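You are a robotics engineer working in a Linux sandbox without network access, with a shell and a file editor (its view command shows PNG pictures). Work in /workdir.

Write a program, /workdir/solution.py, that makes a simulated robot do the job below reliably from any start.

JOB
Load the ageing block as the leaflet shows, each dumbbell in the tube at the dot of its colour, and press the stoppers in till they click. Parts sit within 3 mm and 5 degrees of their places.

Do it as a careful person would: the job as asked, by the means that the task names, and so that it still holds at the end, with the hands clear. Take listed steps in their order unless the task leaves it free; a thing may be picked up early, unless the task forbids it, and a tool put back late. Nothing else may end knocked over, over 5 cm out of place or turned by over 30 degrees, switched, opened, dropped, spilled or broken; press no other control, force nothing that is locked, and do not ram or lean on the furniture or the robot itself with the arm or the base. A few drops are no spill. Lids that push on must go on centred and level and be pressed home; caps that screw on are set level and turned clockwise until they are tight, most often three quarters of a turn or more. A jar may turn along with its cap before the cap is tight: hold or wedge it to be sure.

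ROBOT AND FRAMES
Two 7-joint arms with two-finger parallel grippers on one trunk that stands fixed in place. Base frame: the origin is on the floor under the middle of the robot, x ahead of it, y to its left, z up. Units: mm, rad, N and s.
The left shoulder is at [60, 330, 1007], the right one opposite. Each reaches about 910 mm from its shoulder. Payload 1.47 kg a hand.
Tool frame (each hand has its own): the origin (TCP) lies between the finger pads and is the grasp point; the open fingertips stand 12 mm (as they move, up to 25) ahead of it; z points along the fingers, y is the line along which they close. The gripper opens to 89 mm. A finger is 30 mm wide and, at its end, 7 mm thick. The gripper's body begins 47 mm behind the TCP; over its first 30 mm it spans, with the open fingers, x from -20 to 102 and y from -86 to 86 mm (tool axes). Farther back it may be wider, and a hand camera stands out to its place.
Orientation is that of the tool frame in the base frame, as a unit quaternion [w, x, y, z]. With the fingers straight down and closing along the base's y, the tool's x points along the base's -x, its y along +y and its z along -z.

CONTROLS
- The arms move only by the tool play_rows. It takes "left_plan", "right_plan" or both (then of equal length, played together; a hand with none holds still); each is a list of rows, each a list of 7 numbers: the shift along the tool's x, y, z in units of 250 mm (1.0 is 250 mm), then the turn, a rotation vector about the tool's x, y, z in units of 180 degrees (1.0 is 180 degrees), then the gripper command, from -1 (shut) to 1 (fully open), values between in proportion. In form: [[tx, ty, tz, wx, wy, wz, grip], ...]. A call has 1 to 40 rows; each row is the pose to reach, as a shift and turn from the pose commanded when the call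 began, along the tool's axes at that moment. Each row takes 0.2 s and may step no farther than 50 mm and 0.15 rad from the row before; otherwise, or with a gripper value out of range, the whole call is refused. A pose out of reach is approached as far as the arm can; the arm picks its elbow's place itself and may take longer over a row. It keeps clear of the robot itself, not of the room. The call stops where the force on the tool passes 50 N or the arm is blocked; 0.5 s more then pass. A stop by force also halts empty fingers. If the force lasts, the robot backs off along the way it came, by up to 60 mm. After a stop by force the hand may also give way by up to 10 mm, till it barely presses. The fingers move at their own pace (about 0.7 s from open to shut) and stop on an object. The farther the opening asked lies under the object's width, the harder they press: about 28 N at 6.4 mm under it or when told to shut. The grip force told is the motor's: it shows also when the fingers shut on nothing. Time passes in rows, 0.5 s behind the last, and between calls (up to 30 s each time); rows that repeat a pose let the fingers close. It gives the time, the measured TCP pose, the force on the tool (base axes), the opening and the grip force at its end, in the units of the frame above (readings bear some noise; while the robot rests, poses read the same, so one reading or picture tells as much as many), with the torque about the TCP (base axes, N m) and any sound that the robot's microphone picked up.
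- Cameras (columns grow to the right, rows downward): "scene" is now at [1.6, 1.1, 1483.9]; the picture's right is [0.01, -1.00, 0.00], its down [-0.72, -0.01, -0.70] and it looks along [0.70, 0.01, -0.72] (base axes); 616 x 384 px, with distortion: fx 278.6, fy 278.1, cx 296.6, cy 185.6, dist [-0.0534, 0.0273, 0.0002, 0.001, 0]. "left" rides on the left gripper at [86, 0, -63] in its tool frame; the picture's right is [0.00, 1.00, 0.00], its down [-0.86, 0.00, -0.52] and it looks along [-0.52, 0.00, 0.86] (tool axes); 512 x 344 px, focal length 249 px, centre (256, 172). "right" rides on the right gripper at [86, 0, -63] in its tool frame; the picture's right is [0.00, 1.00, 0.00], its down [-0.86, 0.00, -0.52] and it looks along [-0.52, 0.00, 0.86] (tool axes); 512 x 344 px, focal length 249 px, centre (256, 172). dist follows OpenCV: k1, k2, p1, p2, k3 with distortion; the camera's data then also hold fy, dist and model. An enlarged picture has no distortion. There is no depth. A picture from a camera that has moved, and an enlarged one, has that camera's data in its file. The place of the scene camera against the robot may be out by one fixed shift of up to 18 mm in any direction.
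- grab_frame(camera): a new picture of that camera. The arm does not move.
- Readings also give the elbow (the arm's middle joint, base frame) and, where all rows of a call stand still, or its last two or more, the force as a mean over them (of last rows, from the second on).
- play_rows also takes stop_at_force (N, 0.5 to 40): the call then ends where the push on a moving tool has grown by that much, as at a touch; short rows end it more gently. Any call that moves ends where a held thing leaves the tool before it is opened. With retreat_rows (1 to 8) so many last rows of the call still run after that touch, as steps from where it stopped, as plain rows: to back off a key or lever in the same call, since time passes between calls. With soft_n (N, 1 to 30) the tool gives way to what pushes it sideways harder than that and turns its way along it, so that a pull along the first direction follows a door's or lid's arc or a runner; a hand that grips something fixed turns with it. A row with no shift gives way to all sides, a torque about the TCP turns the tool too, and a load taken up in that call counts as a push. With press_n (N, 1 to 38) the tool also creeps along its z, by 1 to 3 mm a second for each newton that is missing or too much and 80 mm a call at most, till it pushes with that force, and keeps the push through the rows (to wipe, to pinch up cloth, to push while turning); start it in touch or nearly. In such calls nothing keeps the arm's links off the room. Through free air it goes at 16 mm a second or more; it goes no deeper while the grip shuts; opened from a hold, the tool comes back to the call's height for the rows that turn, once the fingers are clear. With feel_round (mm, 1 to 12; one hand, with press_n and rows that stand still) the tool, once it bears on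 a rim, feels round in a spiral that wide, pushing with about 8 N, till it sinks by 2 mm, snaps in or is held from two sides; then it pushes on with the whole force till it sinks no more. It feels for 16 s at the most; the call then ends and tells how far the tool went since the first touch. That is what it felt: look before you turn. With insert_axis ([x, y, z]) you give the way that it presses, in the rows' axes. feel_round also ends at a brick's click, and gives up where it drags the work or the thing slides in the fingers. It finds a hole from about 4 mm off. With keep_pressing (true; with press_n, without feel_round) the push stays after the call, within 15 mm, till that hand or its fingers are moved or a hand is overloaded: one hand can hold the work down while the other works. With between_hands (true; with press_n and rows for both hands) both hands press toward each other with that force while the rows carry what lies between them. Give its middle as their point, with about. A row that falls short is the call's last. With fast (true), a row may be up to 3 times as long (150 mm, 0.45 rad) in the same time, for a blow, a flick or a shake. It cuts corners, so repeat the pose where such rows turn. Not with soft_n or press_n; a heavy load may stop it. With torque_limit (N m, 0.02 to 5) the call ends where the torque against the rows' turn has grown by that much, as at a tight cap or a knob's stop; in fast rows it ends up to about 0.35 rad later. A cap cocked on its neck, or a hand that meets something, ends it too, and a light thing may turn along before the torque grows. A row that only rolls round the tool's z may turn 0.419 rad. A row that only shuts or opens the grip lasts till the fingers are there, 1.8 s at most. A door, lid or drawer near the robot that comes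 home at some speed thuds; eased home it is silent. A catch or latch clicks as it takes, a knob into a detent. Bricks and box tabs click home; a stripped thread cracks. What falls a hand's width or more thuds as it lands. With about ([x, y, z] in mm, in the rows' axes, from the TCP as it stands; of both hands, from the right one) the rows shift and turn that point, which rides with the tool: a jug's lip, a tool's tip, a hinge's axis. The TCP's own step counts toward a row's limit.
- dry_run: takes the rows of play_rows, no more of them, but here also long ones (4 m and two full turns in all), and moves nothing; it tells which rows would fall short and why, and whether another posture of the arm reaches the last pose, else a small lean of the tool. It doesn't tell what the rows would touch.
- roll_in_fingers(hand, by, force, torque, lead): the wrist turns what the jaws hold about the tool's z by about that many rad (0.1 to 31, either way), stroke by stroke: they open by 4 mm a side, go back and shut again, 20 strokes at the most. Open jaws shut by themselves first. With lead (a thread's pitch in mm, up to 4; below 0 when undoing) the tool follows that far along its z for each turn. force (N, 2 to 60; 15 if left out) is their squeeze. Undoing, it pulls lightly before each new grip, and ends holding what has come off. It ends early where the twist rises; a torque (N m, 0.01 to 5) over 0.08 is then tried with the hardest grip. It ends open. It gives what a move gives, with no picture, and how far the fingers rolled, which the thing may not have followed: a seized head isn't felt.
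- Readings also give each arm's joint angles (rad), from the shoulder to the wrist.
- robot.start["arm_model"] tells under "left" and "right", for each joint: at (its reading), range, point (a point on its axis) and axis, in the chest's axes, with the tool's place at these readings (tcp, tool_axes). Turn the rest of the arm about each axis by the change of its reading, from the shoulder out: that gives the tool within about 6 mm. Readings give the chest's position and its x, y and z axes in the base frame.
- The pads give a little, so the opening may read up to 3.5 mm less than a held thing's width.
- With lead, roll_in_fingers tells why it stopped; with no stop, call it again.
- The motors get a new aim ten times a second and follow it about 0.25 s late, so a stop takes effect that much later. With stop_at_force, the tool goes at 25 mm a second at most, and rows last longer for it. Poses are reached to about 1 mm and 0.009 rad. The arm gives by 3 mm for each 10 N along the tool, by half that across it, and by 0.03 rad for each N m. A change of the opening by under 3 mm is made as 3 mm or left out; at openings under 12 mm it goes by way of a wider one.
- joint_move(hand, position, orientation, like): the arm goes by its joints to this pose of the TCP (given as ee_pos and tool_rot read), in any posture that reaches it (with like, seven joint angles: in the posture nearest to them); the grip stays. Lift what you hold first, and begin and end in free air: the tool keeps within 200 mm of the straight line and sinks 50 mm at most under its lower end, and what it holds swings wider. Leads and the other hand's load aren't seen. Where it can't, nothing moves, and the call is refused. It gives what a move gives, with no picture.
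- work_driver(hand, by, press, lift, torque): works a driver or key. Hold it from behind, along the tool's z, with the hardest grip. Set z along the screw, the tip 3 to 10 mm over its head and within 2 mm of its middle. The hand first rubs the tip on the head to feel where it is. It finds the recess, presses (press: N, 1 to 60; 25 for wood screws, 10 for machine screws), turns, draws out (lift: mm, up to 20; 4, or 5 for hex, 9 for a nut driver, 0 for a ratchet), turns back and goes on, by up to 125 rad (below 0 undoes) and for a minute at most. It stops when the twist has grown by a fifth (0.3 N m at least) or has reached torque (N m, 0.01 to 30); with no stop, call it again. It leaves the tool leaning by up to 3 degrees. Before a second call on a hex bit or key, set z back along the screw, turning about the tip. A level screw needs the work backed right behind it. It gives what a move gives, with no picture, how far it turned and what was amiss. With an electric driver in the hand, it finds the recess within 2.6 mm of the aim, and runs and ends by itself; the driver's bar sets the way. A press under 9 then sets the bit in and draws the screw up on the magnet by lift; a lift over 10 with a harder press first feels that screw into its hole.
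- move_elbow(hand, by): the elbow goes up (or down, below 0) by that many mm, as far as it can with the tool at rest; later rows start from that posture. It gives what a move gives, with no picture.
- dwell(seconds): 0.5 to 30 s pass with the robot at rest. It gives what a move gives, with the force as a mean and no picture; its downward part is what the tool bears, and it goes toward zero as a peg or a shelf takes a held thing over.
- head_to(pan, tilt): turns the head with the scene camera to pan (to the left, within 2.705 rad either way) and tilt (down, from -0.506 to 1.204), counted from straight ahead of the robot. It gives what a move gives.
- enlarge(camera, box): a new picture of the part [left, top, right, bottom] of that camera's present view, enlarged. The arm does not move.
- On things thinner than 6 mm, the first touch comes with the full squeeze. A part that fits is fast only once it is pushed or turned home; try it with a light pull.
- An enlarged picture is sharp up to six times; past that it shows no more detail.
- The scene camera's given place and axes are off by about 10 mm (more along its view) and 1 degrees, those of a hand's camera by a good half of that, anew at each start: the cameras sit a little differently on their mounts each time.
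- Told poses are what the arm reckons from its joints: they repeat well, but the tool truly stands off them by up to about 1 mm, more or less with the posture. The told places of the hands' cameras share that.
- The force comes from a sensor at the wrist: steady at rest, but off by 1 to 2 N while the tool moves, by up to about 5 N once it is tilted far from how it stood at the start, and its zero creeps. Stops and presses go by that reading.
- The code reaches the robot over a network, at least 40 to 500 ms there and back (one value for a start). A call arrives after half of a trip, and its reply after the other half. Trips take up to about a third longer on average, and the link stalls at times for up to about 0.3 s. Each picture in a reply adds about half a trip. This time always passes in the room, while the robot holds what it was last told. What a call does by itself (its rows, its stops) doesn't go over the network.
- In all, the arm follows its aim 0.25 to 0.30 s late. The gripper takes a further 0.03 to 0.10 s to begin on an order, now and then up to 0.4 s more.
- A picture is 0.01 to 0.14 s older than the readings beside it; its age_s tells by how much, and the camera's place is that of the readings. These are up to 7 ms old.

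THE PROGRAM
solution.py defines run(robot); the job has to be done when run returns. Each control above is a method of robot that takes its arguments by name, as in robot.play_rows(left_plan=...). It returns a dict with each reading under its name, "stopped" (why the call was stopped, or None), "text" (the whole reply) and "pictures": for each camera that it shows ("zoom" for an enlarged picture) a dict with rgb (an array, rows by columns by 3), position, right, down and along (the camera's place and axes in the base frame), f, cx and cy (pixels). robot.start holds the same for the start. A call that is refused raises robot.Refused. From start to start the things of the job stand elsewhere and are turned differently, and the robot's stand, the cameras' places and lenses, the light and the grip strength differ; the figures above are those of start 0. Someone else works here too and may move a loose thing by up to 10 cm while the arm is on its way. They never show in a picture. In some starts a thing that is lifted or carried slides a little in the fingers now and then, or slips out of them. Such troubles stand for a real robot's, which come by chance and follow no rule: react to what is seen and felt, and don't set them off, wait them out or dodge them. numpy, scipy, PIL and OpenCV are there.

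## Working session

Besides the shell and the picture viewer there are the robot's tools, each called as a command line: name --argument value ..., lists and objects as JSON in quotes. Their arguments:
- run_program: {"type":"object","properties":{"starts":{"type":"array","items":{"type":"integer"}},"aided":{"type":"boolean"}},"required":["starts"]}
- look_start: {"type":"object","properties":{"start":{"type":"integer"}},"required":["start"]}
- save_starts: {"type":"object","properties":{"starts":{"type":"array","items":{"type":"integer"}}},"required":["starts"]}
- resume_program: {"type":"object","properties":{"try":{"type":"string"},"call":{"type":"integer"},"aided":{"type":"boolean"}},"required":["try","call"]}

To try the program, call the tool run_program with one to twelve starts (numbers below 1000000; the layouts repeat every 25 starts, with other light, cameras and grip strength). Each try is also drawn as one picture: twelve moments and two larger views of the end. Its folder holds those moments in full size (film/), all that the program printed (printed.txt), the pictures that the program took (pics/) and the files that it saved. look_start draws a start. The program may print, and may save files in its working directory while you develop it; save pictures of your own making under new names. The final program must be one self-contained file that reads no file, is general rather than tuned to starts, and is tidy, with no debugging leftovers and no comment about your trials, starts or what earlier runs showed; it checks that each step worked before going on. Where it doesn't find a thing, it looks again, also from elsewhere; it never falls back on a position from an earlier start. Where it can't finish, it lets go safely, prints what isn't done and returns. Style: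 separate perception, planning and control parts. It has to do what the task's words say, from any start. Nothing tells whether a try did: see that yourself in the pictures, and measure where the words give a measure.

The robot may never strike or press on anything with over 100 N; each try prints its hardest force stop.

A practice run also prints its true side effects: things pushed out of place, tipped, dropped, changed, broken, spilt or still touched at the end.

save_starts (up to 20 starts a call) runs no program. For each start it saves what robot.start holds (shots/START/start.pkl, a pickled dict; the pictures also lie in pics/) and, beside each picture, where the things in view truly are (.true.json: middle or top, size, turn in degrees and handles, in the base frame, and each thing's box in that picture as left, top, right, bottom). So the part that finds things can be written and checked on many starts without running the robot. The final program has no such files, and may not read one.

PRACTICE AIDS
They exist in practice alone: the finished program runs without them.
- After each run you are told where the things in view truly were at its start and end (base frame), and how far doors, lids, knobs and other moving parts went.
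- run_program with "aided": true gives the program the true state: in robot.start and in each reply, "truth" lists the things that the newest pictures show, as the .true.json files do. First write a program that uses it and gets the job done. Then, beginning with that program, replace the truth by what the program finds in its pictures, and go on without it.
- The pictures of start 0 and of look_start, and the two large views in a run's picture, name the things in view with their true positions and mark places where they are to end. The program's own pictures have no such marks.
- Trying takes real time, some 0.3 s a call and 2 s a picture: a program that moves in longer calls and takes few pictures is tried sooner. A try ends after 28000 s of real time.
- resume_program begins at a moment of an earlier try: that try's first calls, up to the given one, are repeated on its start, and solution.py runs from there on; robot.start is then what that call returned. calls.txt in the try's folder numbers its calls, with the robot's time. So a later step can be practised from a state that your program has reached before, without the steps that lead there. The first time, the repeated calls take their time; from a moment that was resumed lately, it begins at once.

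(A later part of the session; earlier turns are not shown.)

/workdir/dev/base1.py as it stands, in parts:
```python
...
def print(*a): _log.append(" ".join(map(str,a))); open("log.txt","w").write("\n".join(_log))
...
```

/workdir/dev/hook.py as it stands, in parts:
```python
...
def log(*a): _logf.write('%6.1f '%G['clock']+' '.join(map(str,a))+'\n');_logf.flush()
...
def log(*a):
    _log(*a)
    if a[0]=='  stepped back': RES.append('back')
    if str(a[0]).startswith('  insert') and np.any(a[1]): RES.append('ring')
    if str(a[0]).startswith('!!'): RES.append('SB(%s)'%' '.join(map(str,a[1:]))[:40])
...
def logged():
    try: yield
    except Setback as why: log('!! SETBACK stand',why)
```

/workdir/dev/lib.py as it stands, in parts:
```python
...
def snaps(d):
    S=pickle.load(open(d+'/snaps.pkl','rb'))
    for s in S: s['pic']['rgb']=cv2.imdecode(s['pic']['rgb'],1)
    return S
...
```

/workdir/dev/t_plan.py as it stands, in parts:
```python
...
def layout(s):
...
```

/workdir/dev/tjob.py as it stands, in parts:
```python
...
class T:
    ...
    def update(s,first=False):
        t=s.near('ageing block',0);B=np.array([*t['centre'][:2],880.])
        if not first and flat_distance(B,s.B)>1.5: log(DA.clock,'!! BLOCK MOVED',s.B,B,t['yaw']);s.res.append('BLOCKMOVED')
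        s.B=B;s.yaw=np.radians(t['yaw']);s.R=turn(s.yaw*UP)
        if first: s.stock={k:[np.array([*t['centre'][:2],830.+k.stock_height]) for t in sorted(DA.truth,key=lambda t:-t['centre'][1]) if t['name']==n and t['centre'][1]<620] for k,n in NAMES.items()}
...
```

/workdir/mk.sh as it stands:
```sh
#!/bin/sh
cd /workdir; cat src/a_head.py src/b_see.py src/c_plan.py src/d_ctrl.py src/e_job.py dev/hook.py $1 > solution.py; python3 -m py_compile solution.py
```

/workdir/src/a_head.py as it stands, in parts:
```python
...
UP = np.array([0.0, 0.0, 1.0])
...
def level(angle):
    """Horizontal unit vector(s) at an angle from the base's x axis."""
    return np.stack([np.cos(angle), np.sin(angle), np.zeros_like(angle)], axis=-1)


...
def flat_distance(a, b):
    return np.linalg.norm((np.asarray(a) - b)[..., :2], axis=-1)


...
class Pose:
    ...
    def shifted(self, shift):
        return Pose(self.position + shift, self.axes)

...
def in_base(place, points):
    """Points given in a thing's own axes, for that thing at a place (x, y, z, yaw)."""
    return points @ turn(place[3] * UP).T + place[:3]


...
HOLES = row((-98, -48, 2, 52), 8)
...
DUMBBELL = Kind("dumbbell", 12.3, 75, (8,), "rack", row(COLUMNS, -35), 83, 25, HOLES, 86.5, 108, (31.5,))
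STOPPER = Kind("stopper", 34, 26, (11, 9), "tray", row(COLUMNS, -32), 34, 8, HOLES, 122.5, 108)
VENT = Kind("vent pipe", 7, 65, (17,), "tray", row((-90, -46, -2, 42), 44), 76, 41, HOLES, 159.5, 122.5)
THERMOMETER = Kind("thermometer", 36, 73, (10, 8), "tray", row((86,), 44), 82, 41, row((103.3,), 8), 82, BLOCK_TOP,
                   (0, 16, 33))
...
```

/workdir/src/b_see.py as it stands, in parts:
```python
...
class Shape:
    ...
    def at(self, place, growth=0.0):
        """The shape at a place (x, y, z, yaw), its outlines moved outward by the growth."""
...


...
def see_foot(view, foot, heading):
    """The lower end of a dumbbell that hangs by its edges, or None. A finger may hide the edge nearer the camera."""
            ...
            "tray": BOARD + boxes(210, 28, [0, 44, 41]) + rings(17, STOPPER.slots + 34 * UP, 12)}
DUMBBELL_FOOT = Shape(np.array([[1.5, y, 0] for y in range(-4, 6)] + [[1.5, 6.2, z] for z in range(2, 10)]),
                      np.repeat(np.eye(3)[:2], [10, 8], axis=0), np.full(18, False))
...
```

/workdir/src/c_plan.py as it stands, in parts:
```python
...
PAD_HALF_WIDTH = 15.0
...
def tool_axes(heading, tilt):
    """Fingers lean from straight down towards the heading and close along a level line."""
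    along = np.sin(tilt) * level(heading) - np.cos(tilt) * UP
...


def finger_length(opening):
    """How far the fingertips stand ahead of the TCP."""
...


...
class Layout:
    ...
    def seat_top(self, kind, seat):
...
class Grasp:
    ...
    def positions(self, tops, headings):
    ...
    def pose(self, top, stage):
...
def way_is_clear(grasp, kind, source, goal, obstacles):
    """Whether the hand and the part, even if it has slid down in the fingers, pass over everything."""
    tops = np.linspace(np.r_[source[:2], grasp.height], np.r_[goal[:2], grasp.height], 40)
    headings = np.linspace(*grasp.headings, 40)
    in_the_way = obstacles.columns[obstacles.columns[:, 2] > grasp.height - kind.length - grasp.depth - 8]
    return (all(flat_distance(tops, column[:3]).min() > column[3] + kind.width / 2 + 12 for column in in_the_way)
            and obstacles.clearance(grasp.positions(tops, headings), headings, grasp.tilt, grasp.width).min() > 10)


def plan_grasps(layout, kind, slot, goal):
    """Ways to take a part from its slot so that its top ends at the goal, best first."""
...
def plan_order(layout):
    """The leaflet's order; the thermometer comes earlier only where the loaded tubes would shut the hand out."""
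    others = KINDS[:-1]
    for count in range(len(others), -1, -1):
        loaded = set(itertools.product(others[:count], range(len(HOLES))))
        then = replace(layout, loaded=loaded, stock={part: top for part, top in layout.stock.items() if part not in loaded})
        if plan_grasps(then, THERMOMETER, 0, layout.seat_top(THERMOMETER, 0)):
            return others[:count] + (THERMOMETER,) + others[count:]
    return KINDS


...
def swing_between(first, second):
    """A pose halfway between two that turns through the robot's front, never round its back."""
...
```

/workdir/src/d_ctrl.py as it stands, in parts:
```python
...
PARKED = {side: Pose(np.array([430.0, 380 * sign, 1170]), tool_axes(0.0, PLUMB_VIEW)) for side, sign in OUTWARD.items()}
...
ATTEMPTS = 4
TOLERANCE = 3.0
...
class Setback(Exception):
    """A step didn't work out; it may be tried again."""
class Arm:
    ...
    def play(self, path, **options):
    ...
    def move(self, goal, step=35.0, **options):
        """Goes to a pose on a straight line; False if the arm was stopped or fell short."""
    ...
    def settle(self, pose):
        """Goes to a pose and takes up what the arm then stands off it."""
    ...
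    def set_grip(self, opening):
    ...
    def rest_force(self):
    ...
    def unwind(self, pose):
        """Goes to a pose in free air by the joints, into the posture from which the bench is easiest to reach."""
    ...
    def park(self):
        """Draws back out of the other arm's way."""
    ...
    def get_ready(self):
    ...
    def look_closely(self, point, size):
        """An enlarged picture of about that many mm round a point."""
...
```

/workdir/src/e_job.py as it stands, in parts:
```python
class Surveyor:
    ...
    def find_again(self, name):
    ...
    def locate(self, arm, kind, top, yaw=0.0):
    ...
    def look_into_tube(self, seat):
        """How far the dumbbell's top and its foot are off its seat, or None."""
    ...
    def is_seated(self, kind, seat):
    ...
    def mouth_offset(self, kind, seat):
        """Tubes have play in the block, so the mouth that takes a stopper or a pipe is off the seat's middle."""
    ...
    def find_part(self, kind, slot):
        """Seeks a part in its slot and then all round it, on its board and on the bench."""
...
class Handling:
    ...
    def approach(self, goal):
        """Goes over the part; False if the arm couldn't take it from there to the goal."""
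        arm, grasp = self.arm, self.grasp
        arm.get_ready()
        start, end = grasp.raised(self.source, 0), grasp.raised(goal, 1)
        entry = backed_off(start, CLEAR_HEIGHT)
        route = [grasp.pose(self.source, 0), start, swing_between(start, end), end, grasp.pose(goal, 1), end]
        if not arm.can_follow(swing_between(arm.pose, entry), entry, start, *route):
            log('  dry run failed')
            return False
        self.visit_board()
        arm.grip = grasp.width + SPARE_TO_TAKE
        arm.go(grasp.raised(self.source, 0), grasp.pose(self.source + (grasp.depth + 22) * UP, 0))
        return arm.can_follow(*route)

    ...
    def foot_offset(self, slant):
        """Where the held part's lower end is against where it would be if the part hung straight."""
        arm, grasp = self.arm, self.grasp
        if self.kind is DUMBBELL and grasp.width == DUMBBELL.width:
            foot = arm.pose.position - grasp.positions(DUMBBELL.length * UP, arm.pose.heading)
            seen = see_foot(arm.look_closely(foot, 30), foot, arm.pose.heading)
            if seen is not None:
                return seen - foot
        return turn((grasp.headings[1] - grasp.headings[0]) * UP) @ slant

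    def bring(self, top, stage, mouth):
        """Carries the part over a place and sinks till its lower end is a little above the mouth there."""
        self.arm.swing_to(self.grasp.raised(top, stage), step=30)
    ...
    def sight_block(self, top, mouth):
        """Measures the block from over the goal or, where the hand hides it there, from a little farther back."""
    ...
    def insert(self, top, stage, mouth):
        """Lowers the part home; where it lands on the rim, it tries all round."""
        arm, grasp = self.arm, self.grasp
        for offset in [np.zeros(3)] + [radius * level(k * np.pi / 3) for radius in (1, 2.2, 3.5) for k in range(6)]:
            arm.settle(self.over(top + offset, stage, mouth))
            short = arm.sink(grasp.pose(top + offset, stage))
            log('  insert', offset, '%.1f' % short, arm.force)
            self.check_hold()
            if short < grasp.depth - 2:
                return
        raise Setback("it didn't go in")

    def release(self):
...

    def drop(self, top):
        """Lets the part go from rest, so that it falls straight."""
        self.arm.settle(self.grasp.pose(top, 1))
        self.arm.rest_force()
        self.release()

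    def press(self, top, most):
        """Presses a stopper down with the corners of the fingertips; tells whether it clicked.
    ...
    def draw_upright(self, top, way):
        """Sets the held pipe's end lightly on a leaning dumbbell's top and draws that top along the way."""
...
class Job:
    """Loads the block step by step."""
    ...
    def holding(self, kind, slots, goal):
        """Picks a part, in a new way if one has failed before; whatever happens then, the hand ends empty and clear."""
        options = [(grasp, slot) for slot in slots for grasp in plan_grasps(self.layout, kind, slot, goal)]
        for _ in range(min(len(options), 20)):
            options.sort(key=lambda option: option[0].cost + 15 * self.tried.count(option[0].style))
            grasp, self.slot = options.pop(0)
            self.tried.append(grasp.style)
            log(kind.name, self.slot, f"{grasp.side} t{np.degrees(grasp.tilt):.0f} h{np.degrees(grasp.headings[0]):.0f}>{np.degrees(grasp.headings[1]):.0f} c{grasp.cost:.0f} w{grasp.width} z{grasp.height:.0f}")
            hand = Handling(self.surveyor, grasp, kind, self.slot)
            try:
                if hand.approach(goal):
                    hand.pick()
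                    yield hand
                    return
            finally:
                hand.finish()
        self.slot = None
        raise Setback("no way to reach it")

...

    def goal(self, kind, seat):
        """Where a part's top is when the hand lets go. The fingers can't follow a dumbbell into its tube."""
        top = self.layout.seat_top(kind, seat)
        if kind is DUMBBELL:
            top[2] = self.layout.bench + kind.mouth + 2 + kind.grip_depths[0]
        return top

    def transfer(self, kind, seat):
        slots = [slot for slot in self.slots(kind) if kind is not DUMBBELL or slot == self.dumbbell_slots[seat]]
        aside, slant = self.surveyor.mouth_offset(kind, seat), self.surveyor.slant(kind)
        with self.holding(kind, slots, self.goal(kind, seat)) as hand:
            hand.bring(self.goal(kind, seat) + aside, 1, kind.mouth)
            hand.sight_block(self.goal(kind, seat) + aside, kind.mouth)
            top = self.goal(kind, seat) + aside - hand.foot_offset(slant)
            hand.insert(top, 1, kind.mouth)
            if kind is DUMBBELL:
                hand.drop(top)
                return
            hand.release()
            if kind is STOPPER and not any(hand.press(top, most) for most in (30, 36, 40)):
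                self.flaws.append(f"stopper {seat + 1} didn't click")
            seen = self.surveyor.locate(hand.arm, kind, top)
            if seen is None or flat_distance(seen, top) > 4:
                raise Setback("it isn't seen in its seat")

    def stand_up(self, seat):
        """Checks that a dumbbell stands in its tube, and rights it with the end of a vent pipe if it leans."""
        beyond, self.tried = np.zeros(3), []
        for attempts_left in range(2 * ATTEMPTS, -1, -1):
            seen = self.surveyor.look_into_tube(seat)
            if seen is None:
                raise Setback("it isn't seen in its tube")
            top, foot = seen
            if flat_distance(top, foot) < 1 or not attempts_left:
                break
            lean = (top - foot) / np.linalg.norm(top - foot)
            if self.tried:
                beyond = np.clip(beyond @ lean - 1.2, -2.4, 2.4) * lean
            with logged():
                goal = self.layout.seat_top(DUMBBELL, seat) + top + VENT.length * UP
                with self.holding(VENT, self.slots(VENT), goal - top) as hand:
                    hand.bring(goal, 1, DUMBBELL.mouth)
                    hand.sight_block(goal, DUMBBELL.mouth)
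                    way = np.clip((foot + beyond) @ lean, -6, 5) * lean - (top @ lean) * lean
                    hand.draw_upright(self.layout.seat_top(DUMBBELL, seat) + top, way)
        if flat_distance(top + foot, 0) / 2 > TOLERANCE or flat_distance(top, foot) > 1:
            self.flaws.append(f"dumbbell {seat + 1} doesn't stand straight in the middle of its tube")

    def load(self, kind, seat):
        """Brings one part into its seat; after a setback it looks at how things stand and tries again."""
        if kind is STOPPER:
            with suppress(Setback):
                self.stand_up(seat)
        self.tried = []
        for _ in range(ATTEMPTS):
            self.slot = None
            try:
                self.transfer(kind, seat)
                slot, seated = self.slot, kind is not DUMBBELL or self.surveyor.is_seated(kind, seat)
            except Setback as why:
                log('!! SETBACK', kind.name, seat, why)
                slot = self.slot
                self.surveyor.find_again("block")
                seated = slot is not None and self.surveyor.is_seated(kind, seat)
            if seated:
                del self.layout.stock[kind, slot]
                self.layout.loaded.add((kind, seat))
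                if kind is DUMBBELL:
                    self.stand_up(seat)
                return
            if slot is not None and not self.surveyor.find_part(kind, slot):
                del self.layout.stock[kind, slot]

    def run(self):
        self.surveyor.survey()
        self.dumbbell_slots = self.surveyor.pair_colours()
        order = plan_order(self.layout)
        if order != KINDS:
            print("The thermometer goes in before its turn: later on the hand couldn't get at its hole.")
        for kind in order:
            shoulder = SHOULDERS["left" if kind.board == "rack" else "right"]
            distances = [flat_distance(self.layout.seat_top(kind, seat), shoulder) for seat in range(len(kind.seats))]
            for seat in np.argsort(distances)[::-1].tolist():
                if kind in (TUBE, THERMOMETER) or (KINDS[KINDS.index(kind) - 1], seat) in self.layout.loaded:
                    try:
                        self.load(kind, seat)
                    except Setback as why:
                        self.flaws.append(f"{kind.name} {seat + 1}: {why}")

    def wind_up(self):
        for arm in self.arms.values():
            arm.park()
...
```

```bash
cd /workdir && python3 - <<'E'
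def sub(f,a,b):
    s=open(f).read();assert s.count(a)==1,(f,a,s.count(a));open(f,'w').write(s.replace(a,b))
A,B,C,D,E=('src/%s.py'%n for n in ('a_head','b_see','c_plan','d_ctrl','e_job'))
sub(C,'column[3] + kind.width / 2 + 12 for','column[3] + kind.width / 2 + 8 for')
sub(C,'grasp.tilt, grasp.width).min() > 10)','grasp.tilt, grasp.width).min() > 5)')
sub(C,'''        then = replace(layout, loaded=loaded, stock={part: top for part, top in layout.stock.items() if part not in loaded})
        if plan_grasps(then, THERMOMETER,''','''        stock = {part: top for part, top in layout.stock.items() if part not in loaded}
        if plan_grasps(replace(layout, loaded=loaded, stock=stock), THERMOMETER,''')
sub(E,'''        route = [grasp.pose(self.source, 0), start, swing_between(start, end), end, grasp.pose(goal, 1), end]
''','''        route = [grasp.pose(self.source, 0), start, swing_between(start, end), end,
                 grasp.pose(goal + grasp.fall * UP, 1), end]
''')
sub(E,'''        """Where the held part's lower end is against where it would be if the part hung straight."""
        arm, grasp = self.arm, self.grasp
        if self.kind is DUMBBELL and grasp.width == DUMBBELL.width:
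            foot = arm.pose.position - grasp.positions(DUMBBELL.length * UP, arm.pose.heading)
            seen = see_foot(arm.look_closely(foot, 30), foot, arm.pose.heading)
            if seen is not None:
                return seen - foot
''','''        """Where the held part's lower end is against where it would be if the part hung straight.

        A dumbbell that hangs by its edges is centred by the pads and can only swing ahead or back.
        """
        arm, grasp = self.arm, self.grasp
        if self.kind is DUMBBELL and grasp.width == DUMBBELL.width:
            foot = arm.pose.position - grasp.positions(DUMBBELL.length * UP, arm.pose.heading)
            seen, forward = see_foot(arm.look_closely(foot, 30), foot, arm.pose.heading), level(arm.pose.heading)
            if seen is not None:
                return 0.7 * ((seen - foot) @ forward) * forward
''')
sub(B,'[[1.5, y, 0] for y in range(-4, 6)] + [[1.5, 6.2, z]','[[1.2, y, 0] for y in range(-4, 6)] + [[1.2, 6.2, z]')
sub(E,'''            if short < grasp.depth - 2:
                return
''','''            if short < min(grasp.depth, self.layout.bench + mouth + self.kind.length - top[2]) - 2:
                return
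''')
sub(E,'''    def drop(self, top):
        """Lets the part go from rest, so that it falls straight."""
        self.arm.settle(self.grasp.pose(top, 1))
        self.arm.rest_force()
        self.release()
''','''    def let_go(self, top):
        """Leaves the part in its seat. One that has still to fall is let go from rest, so that it falls straight."""
        if self.grasp.fall:
            self.arm.settle(self.grasp.pose(top, 1))
            self.arm.rest_force()
        self.release()
''')
s=open(E).read();a=s.index('    def goal(self, kind, seat):');b=s.index('        self.tried = []\n        for _ in range(ATTEMPTS):\n            self.slot = None')
s=s[:a]+'''    def transfer(self, kind, seat):
        slots = [slot for slot in self.slots(kind) if kind is not DUMBBELL or slot == self.dumbbell_slots[seat]]
        aside, slant = self.surveyor.mouth_offset(kind, seat), self.surveyor.slant(kind)
        with self.holding(kind, slots, self.layout.seat_top(kind, seat)) as hand:
            hand.bring(self.layout.seat_top(kind, seat) + aside, 1, kind.mouth)
            hand.sight_block(self.layout.seat_top(kind, seat) + aside, kind.mouth)
            top = self.layout.seat_top(kind, seat) + aside - hand.foot_offset(slant)
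            hand.insert(top + hand.grasp.fall * UP, 1, kind.mouth)
            hand.let_go(top + hand.grasp.fall * UP)
            if kind is STOPPER and not any(hand.press(top, most) for most in (30, 36, 40)):
                self.flaws.append(f"stopper {seat + 1} didn't click")
            if kind is not DUMBBELL:
                seen = self.surveyor.locate(hand.arm, kind, top)
                if seen is None or flat_distance(seen, top) > 4:
                    raise Setback("it isn't seen in its seat")
        if kind is DUMBBELL and not self.surveyor.is_seated(kind, seat):
            raise Setback("it isn't seen in its tube")

    def right_dumbbell(self, seat, top, foot):
        """Draws a leaning dumbbell's top over its foot with the end of a vent pipe, which then goes back."""
        lean = (top - foot) / np.linalg.norm(top - foot)
        way = (np.clip(foot @ lean, -6, 5) - top @ lean) * lean
        goal = self.layout.seat_top(DUMBBELL, seat) + VENT.length * UP
        with self.holding(VENT, self.slots(VENT), goal) as hand:
            hand.bring(goal + top, 1, DUMBBELL.mouth)
            hand.sight_block(goal + top, DUMBBELL.mouth)
            hand.draw_upright(self.layout.seat_top(DUMBBELL, seat) + top, way)

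    def stand_up(self, seat):
        """Looks down a tube and rights the dumbbell if it leans; tells whether it then stands in the middle.

        While it falls back the same way, it is drawn a little farther past its foot each time.
        """
        beyond, self.tried = np.zeros(3), []
        for attempts_left in range(2 * ATTEMPTS, -1, -1):
            with logged():
                seen = self.surveyor.look_into_tube(seat)
                if seen is None:
                    return False
                top, foot = seen
                if flat_distance(top, foot) < 1:
                    return flat_distance(top, 0) < TOLERANCE
                lean = (top - foot) / np.linalg.norm(top - foot)
                if self.tried:
                    beyond = np.clip(beyond @ lean - 1.2, -2.4, 2.4) * lean
                if attempts_left:
                    self.right_dumbbell(seat, top, foot + beyond)
        return False

    def load(self, kind, seat):
        """Brings one part into its seat; after a setback it looks at how things stand and tries again."""
'''+s[b:]
open(E,'w').write(s)
sub(E,'''                self.transfer(kind, seat)
                slot, seated = self.slot, kind is not DUMBBELL or self.surveyor.is_seated(kind, seat)
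            except Setback as why:
                log('!! SETBACK', kind.name, seat, why)
                slot = self.slot
                self.surveyor.find_again("block")
                seated = slot is not None and self.surveyor.is_seated(kind, seat)
            if seated:
                del self.layout.stock[kind, slot]
                self.layout.loaded.add((kind, seat))
                if kind is DUMBBELL:
                    self.stand_up(seat)
                return
            if slot is not None and not self.surveyor.find_part(kind, slot):
                del self.layout.stock[kind, slot]
''','''                self.transfer(kind, seat)
                seated = True
            except Setback as why:
                log('!! SETBACK', kind.name, seat, why)
                self.surveyor.find_again("block")
                seated = self.slot is not None and self.surveyor.is_seated(kind, seat)
            if seated:
                del self.layout.stock[kind, self.slot]
                self.layout.loaded.add((kind, seat))
                return
            if self.slot is not None and not self.surveyor.find_part(kind, self.slot):
                del self.layout.stock[kind, self.slot]

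    def step(self, kind, seat):
        """One part of the leaflet's list. A dumbbell is checked once more before its tube is shut."""
        if kind is STOPPER and not self.stand_up(seat):
            self.flaws.append(f"dumbbell {seat + 1} isn't seen to stand in the middle of its tube")
        try:
            self.load(kind, seat)
        except Setback as why:
            self.flaws.append(f"{kind.name} {seat + 1}: {why}")
        if kind is DUMBBELL:
            self.stand_up(seat)
''')
sub(E,'''                    try:
                        self.load(kind, seat)
                    except Setback as why:
                        self.flaws.append(f"{kind.name} {seat + 1}: {why}")

    def wind_up''','''                    self.step(kind, seat)

    def wind_up''')
sub(E,'''w{grasp.width} z{grasp.height:.0f}")''','''w{grasp.width} z{grasp.height:.0f} f{grasp.fall}")''')
E
sed -n '/^class Job/,$p' src/e_job.py | awk 'length>120' ; awk 'length>120 {print FILENAME": "FNR": "length}' src/*.py; ./mk.sh; cat runs/034_start102/calls.txt | tail -3; grep -n -E "thermometer|placed vent" runs/034_start102/log.txt | tail -5
```

```text
            log(kind.name, self.slot, f"{grasp.side} t{np.degrees(grasp.tilt):.0f} h{np.degrees(grasp.headings[0]):.0f}>{np.degrees(grasp.headings[1]):.0f} c{grasp.cost:.0f} w{grasp.width} z{grasp.height:.0f} f{grasp.fall}")
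src/e_job.py: 101: 121
src/e_job.py: 390: 224
896 1369.1 s enlarge
897 1373.0 s play_rows
898 1373.1 s grab_frame
227:1297.7   locate thermometer [ 0.6  -1.94  0.  ] 1.08 0.68
229:1297.7 thermometer 0 right t68 h20>85 c5 w36 z1084
231:1309.0   locate thermometer [ 1.13 -2.14  0.  ] 0.88 0.67
235:1353.2   locate thermometer [-0.01 -0.67  0.  ] 1.05 0.73
236:1355.6   placed thermometer 0 (array([ 1.76,  0.29, -0.41]), 2, 1)
```

```bash
cd /workdir && cat > dev/turnblock.py <<'E'
# dev only: drags the block to another pose before the job, to make layouts that the practice starts lack
def reposition(robot,table):
    job=Job(robot);arms=job.arms
    def block():
        t=[t for t in robot.grab_frame(camera='scene')['truth'] if t['name']=='ageing block'][0]
        return np.array([*t['centre'][:2],830,np.radians(t['yaw'])])
    b=block();key=[k for k in table if flat_distance(k,b[:2])<4]
    if not key: return
    x,y,yaw=table[key[0]];want=np.array([x,y,830,np.radians(yaw)])
    for a in arms.values(): a.unwind(PARKED[a.side]);a.park()
    a=arms['left'];a.get_ready();corner=np.array([-PAD_HALF_WIDTH,0,finger_length(0)])
    for k in (0,3,0,3,0,3):
        b=block();p,q=(in_base(pl,HOLES[k]+39*UP) for pl in (b,want))
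        if flat_distance(p,q)<3: continue
        axes=tool_axes(-.3,np.radians(40));at=lambda c:Pose(c-axes@corner,axes)
        q=q+5*(q-p)/np.linalg.norm(q-p)
        a.grip=0;a.move(at(p+90*UP));a.move(at(p),step=5,stop_at_force=8);a.move(at(q),step=5);a.move(at(q+90*UP),step=15)
    a.park();b=block();print('block now',b[:2],round(np.degrees(b[3])))
    robot.start.update({k:v for k,v in robot.dwell(seconds=.5).items() if k.startswith(('left','right'))})
_full=run
def run(robot):
    reposition(robot,TABLE);_full(robot)
E
echo 'TABLE={(656,165):(650,160,5),(600,51):(622,30,28)}' > dev/table.py; ./mk.sh "dev/turnblock.py dev/table.py"
```

```text
(no output)
```

run_program --starts '[125,127]' --aided true

```text
start 125: the program ran to its end; ended at 1665 s after 1075 calls; force stops 0; side effects: none; picture: runs/035_start125/film.png
truly, at the start (base frame, mm): ageing block middle [656.0, 165.0, 855.0], turned -18.0 degrees; ageing tube middle [717.0, 454.0, 888.0], turned -95.0 degrees; ageing tube middle [713.0, 401.0, 888.0], turned -95.0 degrees; small dumbbell middle [639.0, 461.0, 875.0], turned -95.0 degrees; ageing tube middle [708.0, 347.0, 888.0], turned -95.0 degrees; small dumbbell middle [625.0, 300.0, 875.0], turned -95.0 degrees; vent pipe middle [676.0, -127.0, 873.0], turned -78.0 degrees; ageing tube middle [703.0, 293.0, 888.0], turned -95.0 degrees; small dumbbell middle [634.0, 407.0, 875.0], turned -95.0 degrees; vent pipe middle [685.0, -170.0, 873.0], turned -78.0 degrees; dial thermometer middle [695.0, -214.0, 875.0], turned -78.0 degrees; stopper middle [585.0, -66.0, 851.0], turned -78.0 degrees; stopper middle [596.0, -119.0, 851.0], turned -78.0 degrees; stopper middle [608.0, -172.0, 851.0], turned -78.0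 degrees; stopper middle [619.0, -225.0, 851.0], turned -78.0 degrees
truly, at the end (base frame, mm): ageing block middle [645.0, 152.0, 855.0], turned 5.0 degrees; ageing tube middle [547.0, 150.0, 888.0], turned -115.0 degrees; small dumbbell middle [546.0, 149.0, 879.0], turned -175.0 degrees; vent pipe middle [697.0, 164.0, 956.0], turned -70.0 degrees; ageing tube middle [597.0, 155.0, 888.0], turned -105.0 degrees; small dumbbell middle [595.0, 154.0, 879.0], turned -175.0 degrees; vent pipe middle [646.0, 160.0, 956.0], turned -65.0 degrees; ageing tube middle [646.0, 160.0, 888.0], turned -105.0 degrees; small dumbbell middle [648.0, 159.0, 879.0], turned -175.0 degrees; vent pipe middle [596.0, 156.0, 956.0], turned -63.0 degrees; ageing tube middle [696.0, 164.0, 888.0], turned -104.0 degrees; small dumbbell middle [696.0, 164.0, 879.0], turned -179.0 degrees; vent pipe middle [546.0, 151.0, 956.0], turned -90.0 degrees; dial thermometer middle [747.0, 170.0, 875.0], turned -125.0 degrees; stopper middle [646.0, 160.0, 939.0], turned -63.0 degrees; stopper middle [696.0, 164.0, 939.0], turned -61.0 degrees
truly, parts that move: third island drawer slides from 0 (shut) to 360 (open) mm: 0 at the start, 0 to 0 on the way, 0 at the end; fourth island drawer slides from 0 (shut) to 360 (open) mm: 0 at the start, 0 to 0 on the way, 0 at the end
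block now [645. 152.] 5
The block is loaded.
U0 L7 U0 U0 L6 U0 U0 U0 U0 U0 dry back SB(thermometer 0 it isn't seen in its seat) END[(0, 3), (0, 2), (0, 3), (0, 2)] t=1665

start 127: the program ran to its end; ended at 2162 s after 1173 calls; force stops 3, the hardest at 50 N; side effects: none; picture: runs/035_start127/film.png
truly, at the start (base frame, mm): ageing block middle [600.0, 51.0, 855.0], turned -28.0 degrees; ageing tube middle [659.0, 415.0, 888.0], turned -83.0 degrees; small dumbbell middle [593.0, 299.0, 875.0], turned -83.0 degrees; ageing tube middle [665.0, 362.0, 888.0], turned -83.0 degrees; small dumbbell middle [581.0, 406.0, 875.0], turned -83.0 degrees; ageing tube middle [671.0, 308.0, 888.0], turned -83.0 degrees; small dumbbell middle [599.0, 245.0, 875.0], turned -83.0 degrees; ageing tube middle [678.0, 254.0, 888.0], turned -83.0 degrees; small dumbbell middle [587.0, 353.0, 875.0], turned -83.0 degrees; vent pipe middle [698.0, -254.0, 873.0], turned -92.0 degrees; dial thermometer middle [697.0, -299.0, 875.0], turned -92.0 degrees; stopper middle [621.0, -290.0, 851.0], turned -92.0 degrees; guide bar middle [554.0, 785.0, 851.0], turned -90.0 degrees; spacer disc middle [614.0, 730.0, 847.0], turned -90.0 degrees; spacer disc middle [614.0, 785.0, 847.0], turned -90.0 degrees; plunger weight middle [680.0, 730.0, 873.0], turned -90.0 degrees
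truly, at the end (base frame, mm): ageing block middle [617.0, 40.0, 855.0], turned 2.0 degrees; ageing tube middle [619.0, 49.0, 888.0], turned -103.0 degrees; vent pipe middle [669.0, 51.0, 956.0], turned -80.0 degrees; ageing tube middle [668.0, 51.0, 888.0], turned -108.0 degrees; small dumbbell middle [570.0, 46.0, 879.0], turned -178.0 degrees; vent pipe middle [619.0, 49.0, 956.0], turned -79.0 degrees; ageing tube middle [568.0, 46.0, 888.0], turned -108.0 degrees; small dumbbell middle [620.0, 48.0, 879.0], turned -179.0 degrees; vent pipe middle [569.0, 46.0, 956.0], turned -76.0 degrees; ageing tube middle [519.0, 44.0, 888.0], turned -94.0 degrees; small dumbbell middle [670.0, 50.0, 879.0], turned -178.0 degrees; dial thermometer middle [719.0, 52.0, 875.0], turned -96.0 degrees; stopper middle [668.0, 51.0, 939.0], turned -91.0 degrees; stopper middle [568.0, 46.0, 939.0], turned -76.0 degrees; stopper middle [619.0, 49.0, 939.0], turned -76.0 degrees; parts board middle [625.0, 330.0, 845.0], turned -83.0 degrees
truly, parts that move: third island drawer slides from 0 (shut) to 360 (open) mm: 0 at the start, 0 to 0 on the way, 0 at the end; fourth island drawer slides from 0 (shut) to 360 (open) mm: 0 at the start, 0 to 0 on the way, 0 at the end
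block now [617.  40.] 2
The block is loaded.
L7 back U0 U0 L6 U0 L7 U0 U0 back U0 U0 U0 back SB(thermometer 0 it isn't seen in its seat) END[(0, 0), (0, 0), (0, 0), (0, 0)] t=2161
```

```bash
cd /workdir && for d in runs/035*; do echo == $d; grep -n STOPPED $d/log.txt | cut -c1-200; sed -n '/thermometer 0 [lr]/,$p' $d/log.txt | cut -c1-170; done; python3 dev/dtrack.py "runs/035*"; grep -E "foot|dumbbell [0-9] |cal " runs/035_start125/log.txt | cut -c1-150
```

```text
== runs/035_start125
1564.2 thermometer 0 left t86 h-45>-85 c23 w36 z1084 f16
1574.1   dry run failed
1574.1 thermometer 0 left t80 h-50>-90 c23 w36 z1084 f33
1578.9   track tray [ 80.3  -79.77   0.     0.5 ] 0.01/0.10 0.20
1582.7   locate thermometer [-0.06 -1.77  0.  ] 0.97 1.00
1607.7   track block [ 2.45  0.39  0.   -0.01] 0.16/0.22 0.26
1611.5   stepped back
1611.5   track block [ 1.76  1.36  0.   -0.  ] 0.35/0.35 0.50
1618.9   held insert [ 1.21 -1.55 -0.74] 2 w 35.2
1629.0    sink 7.2 > 1.1 [0.74 0.34 1.06]
1629.0   insert [0. 0. 0.] 1.1 [3.  1.6 0.3]
1636.6   locate thermometer [5.71 4.12 0.  ] 0.69 1.00
1638.7 !! SETBACK thermometer 0 it isn't seen in its seat
1643.4   see block [643.79 152.63 829.98   0.09] 0.91 0.84 [0.15 0.2 ]
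1648.4   track block [-0.06 -0.09  0.   -0.  ] 0.62/0.62 0.49
1648.4   locate thermometer [1.7  1.77 0.  ] 1.06 0.72
1648.4   placed thermometer 0 (array([ 1.12,  0.1 , -0.48]), 2, 50)
== runs/035_start127
1:  24.5    STOPPED stopped in row 5 (left hand): the force on the tool passed its limit at 50 N (the readings are from after the stop); the commanded pose is now the measured one [514.1  98.9 898.2] 
2:  50.5    STOPPED stopped in row 10 (left hand): the force on the tool passed its limit at 50 N (the readings are from after the stop); the commanded pose is now the measured one [519.   75.5 901.9]
3:  77.1    STOPPED stopped in row 14 (left hand): the force on the tool passed its limit at 50 N (the readings are from after the stop); the commanded pose is now the measured one [521.   33.6 904. ]
2058.6 thermometer 0 right t31 h5>10 c13 w36 z1030 f33
2069.6   track tray [0.43 0.29 0.   0.  ] 0.82/0.82 0.67
2073.9   locate thermometer [ 0.09 -2.07  0.  ] 0.97 1.00
2100.0   track block [-0.65  1.24  0.   -0.  ] 0.22/0.26 0.20
2100.0   held insert [-2.57  1.58 -1.2 ] 3 w 35.6
2110.7   insert [0. 0. 0.] -0.1 [-0.5 -0.3  0.2]
2117.5   locate thermometer [-4.07  4.85  0.  ] 0.80 1.00
2119.7 !! SETBACK thermometer 0 it isn't seen in its seat
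2134.1   see block [618.42  40.2  829.89   0.04] 0.97 0.84 [0.15 0.2 ]
2139.9   track block [-0.35  0.07  0.    0.  ] 0.57/0.57 0.51
2139.9   locate thermometer [-2.77  0.87  0.  ] 0.97 0.70
2139.9   placed thermometer 0 (array([-1.98, -0.31, -0.39]), 2, 82)
035_start125 est-true [-0.69  0.06]
   0 lt31E held(-0.3,-1.4) dumb(-0.7,-5.4)/6 _up/(-0.3,-1.4) vent(-0.3,-1.4) ther(-0.4,-2.4)
   1 lt31E held(-0.1,-1.0)/1 held(-0.1,-1.0) dumb(-1.1,-1.9)
   2 lt31E held(0.1,-1.6) dumb(0.6,3.3)/7 su(1.1,-1.7) stop(2.1,-1.8)
   3 lt31E held(0.3,-1.3) dumb(0.3,-1.3) ther(0.2,-2.2)/1 ther(0.3,-1.3)
035_start127 est-true [ 0.79 -0.03]
   0 lt31E held(-0.2,1.6) held(0.8,1.5) dumb(0.9,4.5)/7 su(0.7,-0.5)
   1 lt31E held(0.8,0.6) dumb(0.9,3.6)/6 su(0.8,-0.4)
   2 lt31E held(0.9,1.7)/1 dumb(0.8,0.7) stop(0.8,-0.3)
   3 lt31E held(0.9,0.7) dumb(1.0,4.7)/7 su(0.8,-0.3)
 131.7 cal left 9 [ 3.91 -3.61 -1.4 ] [-6.27 -3.34  4.81] [643.81 152.45 829.6    0.09] 0.09
 171.3 cal right 9 [ 1.   -3.54  5.26] [10.34  5.76  2.57] [642.44 152.09 830.35   0.09] 0.10
 463.9 dumbbell 1 left t31 h-5>-85 c10 w12.3 z1033 f31.5
 485.2   foot [0.04 0.27 0.  ] 44 1.33 1.00
 524.9   placed dumbbell 3 (array([ 1.12, -1.47,  0.02]), 0, 0)
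 530.2 dumbbell 3 left t31 h-5>-85 c10 w12.3 z1033 f31.5
 558.8   foot [-1.22 -1.06  0.  ] 44 1.28 1.00
 594.5   placed dumbbell 2 (array([0.98, 3.65, 0.02]), 7, 0)
 695.4 dumbbell 0 left t31 h-5>-85 c10 w12.3 z1033 f31.5
 723.3   foot [-1.   -0.21  0.  ] 45 1.26 1.00
 762.6   placed dumbbell 1 (array([-0.34, -2.14,  0.02]), 0, 0)
 767.7 dumbbell 2 left t31 h-5>-85 c10 w12.3 z1033 f31.5
 795.9   foot [-0.8   0.63  0.  ] 45 1.07 1.00
 831.6   placed dumbbell 0 (array([ 0.55, -5.35,  0.02]), 6, 0)
```

```bash
cd /workdir && sed -n '/463.9 dumbbell/,/ stopper [0-9] /p' runs/035_start125/log.txt | grep -E "track block|looked|dumbbell [0-9] " | cut -c1-190; python3 - <<'E'
exec(open('dev/lib.py').read())
S=pickle.load(open('runs/035_start125/snaps.pkl','rb'));last=None
for s in S:
    b=[t for t in s['truth'] if t['name']=='ageing block']
    if b and (b[0]['centre'],b[0]['yaw'])!=last: last=(b[0]['centre'],b[0]['yaw']);print(s['clock'],last,b[0].keys())
print([(round(s['clock']),s['side'][0],*np.round(s['places']['block'][:2],1).tolist()) for s in S if 'block' in s['places']][20:120:3])
E
```

```text
 463.9 dumbbell 1 left t31 h-5>-85 c10 w12.3 z1033 f31.5
 485.2   track block [ 0.08  0.54  0.   -0.  ] 1.05/1.05 0.91
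 524.9   track block [-0.33 -0.17  0.    0.  ] 1.03/1.03 0.75
 524.9   looked 3 (array([-0.35, -0.6 ,  0.  ]), array([-0.35, -0.6 ,  0.  ])) TRUE (array([ 1.12, -1.47,  0.02]), 0, 0)
 524.9   placed dumbbell 3 (array([ 1.12, -1.47,  0.02]), 0, 0)
 530.2   track block [ 0.28 -0.03  0.    0.  ] 1.04/1.04 0.76
 530.2   looked 3 (array([-0.37, -0.63,  0.  ]), array([-0.37, -0.63,  0.  ])) TRUE (array([ 0.85, -1.44,  0.02]), 0, 0)
 530.2 dumbbell 3 left t31 h-5>-85 c10 w12.3 z1033 f31.5
 558.8   track block [ 0.04 -0.23  0.   -0.  ] 1.09/1.09 0.92
 594.5   track block [-0.38 -0.29  0.    0.  ] 1.14/1.14 0.87
 594.5   looked 2 (array([-0.58,  8.58,  0.  ]), array([ 0.18, -0.06,  0.  ])) TRUE (array([0.98, 3.65, 0.02]), 7, 0)
 594.5   placed dumbbell 2 (array([0.98, 3.65, 0.02]), 7, 0)
 599.7   track block [ 0.2   0.44  0.   -0.  ] 1.14/1.14 0.89
 599.7   looked 2 (array([-0.19,  8.54,  0.  ]), array([ 0.56, -0.03,  0.  ])) TRUE (array([0.78, 3.21, 0.02]), 7, 0)
 634.2   track block [-0.2  -0.09  0.    0.  ] 0.97/0.97 0.81
 695.4   track block [ 0.06 -0.2   0.   -0.  ] 1.15/1.15 0.90
 695.4   looked 2 (array([ 1.38, -0.02,  0.  ]), array([ 1.38, -0.02,  0.  ])) TRUE (array([ 1.91, -1.5 ,  0.02]), 0, 0)
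 695.4 dumbbell 0 left t31 h-5>-85 c10 w12.3 z1033 f31.5
 723.3   track block [ 0.12  0.26  0.   -0.  ] 1.11/1.11 0.92
 762.6   track block [-0.08 -0.02  0.    0.  ] 1.13/1.13 0.85
 762.6   looked 1 (array([-1.66, -1.39,  0.  ]), array([-1.66, -1.39,  0.  ])) TRUE (array([-0.34, -2.14,  0.02]), 0, 0)
 762.6   placed dumbbell 1 (array([-0.34, -2.14,  0.02]), 0, 0)
 767.7   track block [-0.03 -0.29  0.   -0.  ] 1.14/1.14 0.86
 767.7   looked 1 (array([-1.73, -1.24,  0.  ]), array([-1.73, -1.24,  0.  ])) TRUE (array([-0.31, -1.86,  0.02]), 0, 0)
 767.7 dumbbell 2 left t31 h-5>-85 c10 w12.3 z1033 f31.5
 795.9   track block [ 0.19  0.34  0.   -0.  ] 1.12/1.12 0.93
 831.6   track block [-0.27 -0.25  0.   -0.  ] 1.03/1.03 0.76
 831.6   looked 0 (array([-0.19, -8.6 ,  0.  ]), array([-0.88, -0.7 ,  0.  ])) TRUE (array([ 0.55, -5.35,  0.02]), 6, 0)
 831.6   placed dumbbell 0 (array([ 0.55, -5.35,  0.02]), 6, 0)
 836.8   track block [ 0.02 -0.04  0.   -0.  ] 1.06/1.06 0.79
 836.8   looked 0 (array([-0.24, -8.6 ,  0.  ]), array([-0.94, -0.63,  0.  ])) TRUE (array([ 0.53, -5.33,  0.02]), 6, 0)
 872.0   track block [ 0.06 -0.19  0.    0.  ] 1.10/1.10 0.90
 934.8   track block [-0.04  0.26  0.   -0.  ] 1.05/1.05 0.76
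 934.8   looked 0 (array([-0.92, -0.86,  0.  ]), array([-0.92, -0.86,  0.  ])) TRUE (array([ 0.51, -1.43,  0.02]), 0, 0)
 940.9   track block [-0.21  0.2   0.    0.  ] 1.03/1.03 0.78
 940.9   looked 3 (array([-0.15, -0.6 ,  0.  ]), array([-0.15, -0.6 ,  0.  ])) TRUE (array([ 1.36, -1.37,  0.02]), 0, 0)
 946.4   track block [0.46 0.09 0.   0.  ] 1.05/1.05 0.79
95.6 ([645.0, 152.0, 855.0], 5.0) dict_keys(['name', 'centre', 'size', 'yaw', 'tilt', 'foot_top_z'])
[(195, 'l', 642.4, 152.1), (218, 'l', 644.0, 152.6), (272, 'l', 644.0, 152.5), (310, 'l', 644.0, 152.5), (349, 'l', 644.0, 152.2), (407, 'l', 643.6, 152.4), (462, 'l', 644.1, 152.4), (485, 'l', 644.1, 152.4), (525, 'l', 643.8, 152.7), (538, 'l', 644.1, 152.7), (559, 'l', 644.1, 152.5), (600, 'l', 643.8, 152.2), (614, 'l', 644.0, 152.6), (695, 'l', 643.8, 152.6), (705, 'l', 643.8, 152.4), (763, 'l', 643.9, 152.6), (768, 'l', 643.8, 152.3), (796, 'l', 643.8, 152.3), (832, 'l', 643.8, 152.4), (848, 'l', 643.8, 152.4), (902, 'l', 643.9, 152.2), (941, 'l', 643.8, 152.4), (946, 'l', 644.1, 152.7), (982, 'l', 644.1, 152.7), (1034, 'l', 643.9, 152.6), (1053, 'l', 643.9, 152.6), (1120, 'l', 643.9, 152.2), (1132, 'l', 643.6, 152.5), (1147, 'l', 643.8, 152.6), (1219, 'l', 643.8, 152.3), (1224, 'l', 643.8, 152.4), (1258, 'l', 643.8, 152.4), (1309, 'l', 643.7, 152.6), (1344, 'l', 643.7, 152.6)]
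```

```bash
cd /workdir && python3 - <<'E'
def sub(f,a,b):
    s=open(f).read();assert s.count(a)==1,(f,a,s.count(a));open(f,'w').write(s.replace(a,b))
E='src/e_job.py'
sub(E,'''            top = self.layout.seat_top(kind, seat) + aside - hand.foot_offset(slant)
            hand.insert(top + hand.grasp.fall * UP, 1, kind.mouth)
            hand.let_go(top + hand.grasp.fall * UP)
''','''            top = self.layout.seat_top(kind, seat) + aside
            aim = top + hand.grasp.fall * UP - hand.foot_offset(slant)
            hand.insert(aim, 1, kind.mouth)
            hand.let_go(aim)
''')
f='dev/turnblock.py';s=open(f).read();a=s.index("    a=arms['left']");b=s.index("    a.park();b=block()")
open(f,'w').write(s[:a]+'''    a=arms['left' if b[1]>0 else 'right'];a.get_ready()
    at=lambda pl,z:Pose(in_base(pl,np.array([-85.,0,z])),tool_axes(pl[3],np.radians(12)))
    for _ in range(3):
        b=block()
        if flat_distance(b[:2],want[:2])<4 and abs(b[3]-want[3])<.04: break
        a.move(at(b,150));a.move(at(b,45),step=8,stop_at_force=8);a.set_grip(0)
        a.play([at(b+(want-b)*k/40,45) for k in range(1,41)]);a.set_grip(88.8);a.move(a.pose.shifted(110*UP),step=10)
'''+s[b:])
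E
echo 'TABLE={(656,165):(665,135,-5),(600,51):(622,20,29)}' > dev/table.py; ./mk.sh "dev/turnblock.py dev/table.py"
```

```text
(no output)
```

run_program --starts '[150,152]' --aided true

```text
start 150: the program ran to its end; ended at 1628 s after 1059 calls; force stops 0; side effects: none; picture: runs/036_start150/film.png
truly, at the start (base frame, mm): ageing block middle [656.0, 165.0, 855.0], turned -18.0 degrees; ageing tube middle [717.0, 454.0, 888.0], turned -95.0 degrees; small dumbbell middle [629.0, 354.0, 875.0], turned -95.0 degrees; vent pipe middle [657.0, -41.0, 873.0], turned -78.0 degrees; ageing tube middle [713.0, 401.0, 888.0], turned -95.0 degrees; small dumbbell middle [639.0, 461.0, 875.0], turned -95.0 degrees; vent pipe middle [667.0, -84.0, 873.0], turned -78.0 degrees; ageing tube middle [708.0, 347.0, 888.0], turned -95.0 degrees; small dumbbell middle [625.0, 300.0, 875.0], turned -95.0 degrees; vent pipe middle [676.0, -127.0, 873.0], turned -78.0 degrees; ageing tube middle [703.0, 293.0, 888.0], turned -95.0 degrees; vent pipe middle [685.0, -170.0, 873.0], turned -78.0 degrees; dial thermometer middle [695.0, -214.0, 875.0], turned -78.0 degrees; stopper middle [585.0, -66.0, 851.0], turned -78.0 degrees; stopper middle [596.0, -119.0, 851.0], turned -78.0 degrees; stopper middle [608.0, -172.0, 851.0], turned -78.0 degrees
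truly, at the end (base frame, mm): ageing block middle [660.0, 139.0, 855.0], turned -5.0 degrees; ageing tube middle [563.0, 156.0, 888.0], turned -115.0 degrees; small dumbbell middle [563.0, 156.0, 879.0], turned 175.0 degrees; vent pipe middle [712.0, 143.0, 956.0], turned -67.0 degrees; ageing tube middle [613.0, 152.0, 888.0], turned -106.0 degrees; small dumbbell middle [614.0, 151.0, 879.0], turned 175.0 degrees; vent pipe middle [663.0, 148.0, 956.0], turned -66.0 degrees; ageing tube middle [663.0, 147.0, 888.0], turned -105.0 degrees; small dumbbell middle [663.0, 146.0, 879.0], turned 176.0 degrees; vent pipe middle [613.0, 152.0, 956.0], turned -66.0 degrees; ageing tube middle [713.0, 143.0, 888.0], turned -104.0 degrees; small dumbbell middle [714.0, 142.0, 879.0], turned 176.0 degrees; vent pipe middle [563.0, 156.0, 956.0], turned -90.0 degrees; dial thermometer middle [763.0, 139.0, 875.0], turned -18.0 degrees; stopper middle [663.0, 147.0, 939.0], turned -63.0 degrees; stopper middle [713.0, 143.0, 939.0], turned -63.0 degrees
truly, parts that move: fourth island drawer slides from 0 (shut) to 360 (open) mm: 0 at the start, 0 to 0 on the way, 0 at the end
block now [660. 139.] -5
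The block is loaded.
U2 L6 U0 L7 U0 U0 U0 back U0 U0 U0 back back ring END[(0, 1), (0, 2), (0, 3), (0, 3)] t=1628

start 152: the program ran to its end; ended at 1770 s after 1027 calls; force stops 0; side effects: none; picture: runs/036_start152/film.png
truly, at the start (base frame, mm): ageing block middle [600.0, 51.0, 855.0], turned -28.0 degrees; ageing tube middle [659.0, 415.0, 888.0], turned -83.0 degrees; small dumbbell middle [593.0, 299.0, 875.0], turned -83.0 degrees; vent pipe middle [702.0, -122.0, 873.0], turned -92.0 degrees; ageing tube middle [665.0, 362.0, 888.0], turned -83.0 degrees; small dumbbell middle [581.0, 406.0, 875.0], turned -83.0 degrees; vent pipe middle [701.0, -166.0, 873.0], turned -92.0 degrees; ageing tube middle [671.0, 308.0, 888.0], turned -83.0 degrees; small dumbbell middle [599.0, 245.0, 875.0], turned -83.0 degrees; vent pipe middle [700.0, -210.0, 873.0], turned -92.0 degrees; ageing tube middle [678.0, 254.0, 888.0], turned -83.0 degrees; small dumbbell middle [587.0, 353.0, 875.0], turned -83.0 degrees; vent pipe middle [698.0, -254.0, 873.0], turned -92.0 degrees; dial thermometer middle [697.0, -299.0, 875.0], turned -92.0 degrees; stopper middle [626.0, -128.0, 851.0], turned -92.0 degrees; stopper middle [624.0, -182.0, 851.0], turned -92.0 degrees
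truly, at the end (base frame, mm): ageing block middle [618.0, 8.0, 855.0], turned 26.0 degrees; ageing tube middle [617.0, 16.0, 888.0], turned -88.0 degrees; small dumbbell middle [527.0, -28.0, 879.0], turned -156.0 degrees; vent pipe middle [662.0, 37.0, 956.0], turned -78.0 degrees; ageing tube middle [572.0, -6.0, 888.0], turned -88.0 degrees; small dumbbell middle [572.0, -7.0, 879.0], turned -154.0 degrees; vent pipe middle [617.0, 16.0, 956.0], turned -78.0 degrees; ageing tube middle [527.0, -28.0, 888.0], turned -85.0 degrees; small dumbbell middle [618.0, 16.0, 879.0], turned -154.0 degrees; vent pipe middle [572.0, -6.0, 956.0], turned -76.0 degrees; ageing tube middle [662.0, 38.0, 888.0], turned -79.0 degrees; small dumbbell middle [663.0, 38.0, 879.0], turned -155.0 degrees; vent pipe middle [528.0, -28.0, 956.0], turned -103.0 degrees; dial thermometer middle [707.0, 59.0, 875.0], turned -142.0 degrees; stopper middle [662.0, 38.0, 939.0], turned -93.0 degrees; stopper middle [617.0, 16.0, 939.0], turned -92.0 degrees
truly, parts that move: fourth island drawer slides from 0 (shut) to 360 (open) mm: 0 at the start, 0 to 0 on the way, 0 at the end
block now [618.   8.] 26
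The block is loaded.
U0 U0 U0 L7 U0 U0 U0 U0 U0 back back back END[(0, 1), (0, 2), (0, 0), (0, 1)] t=1769
```

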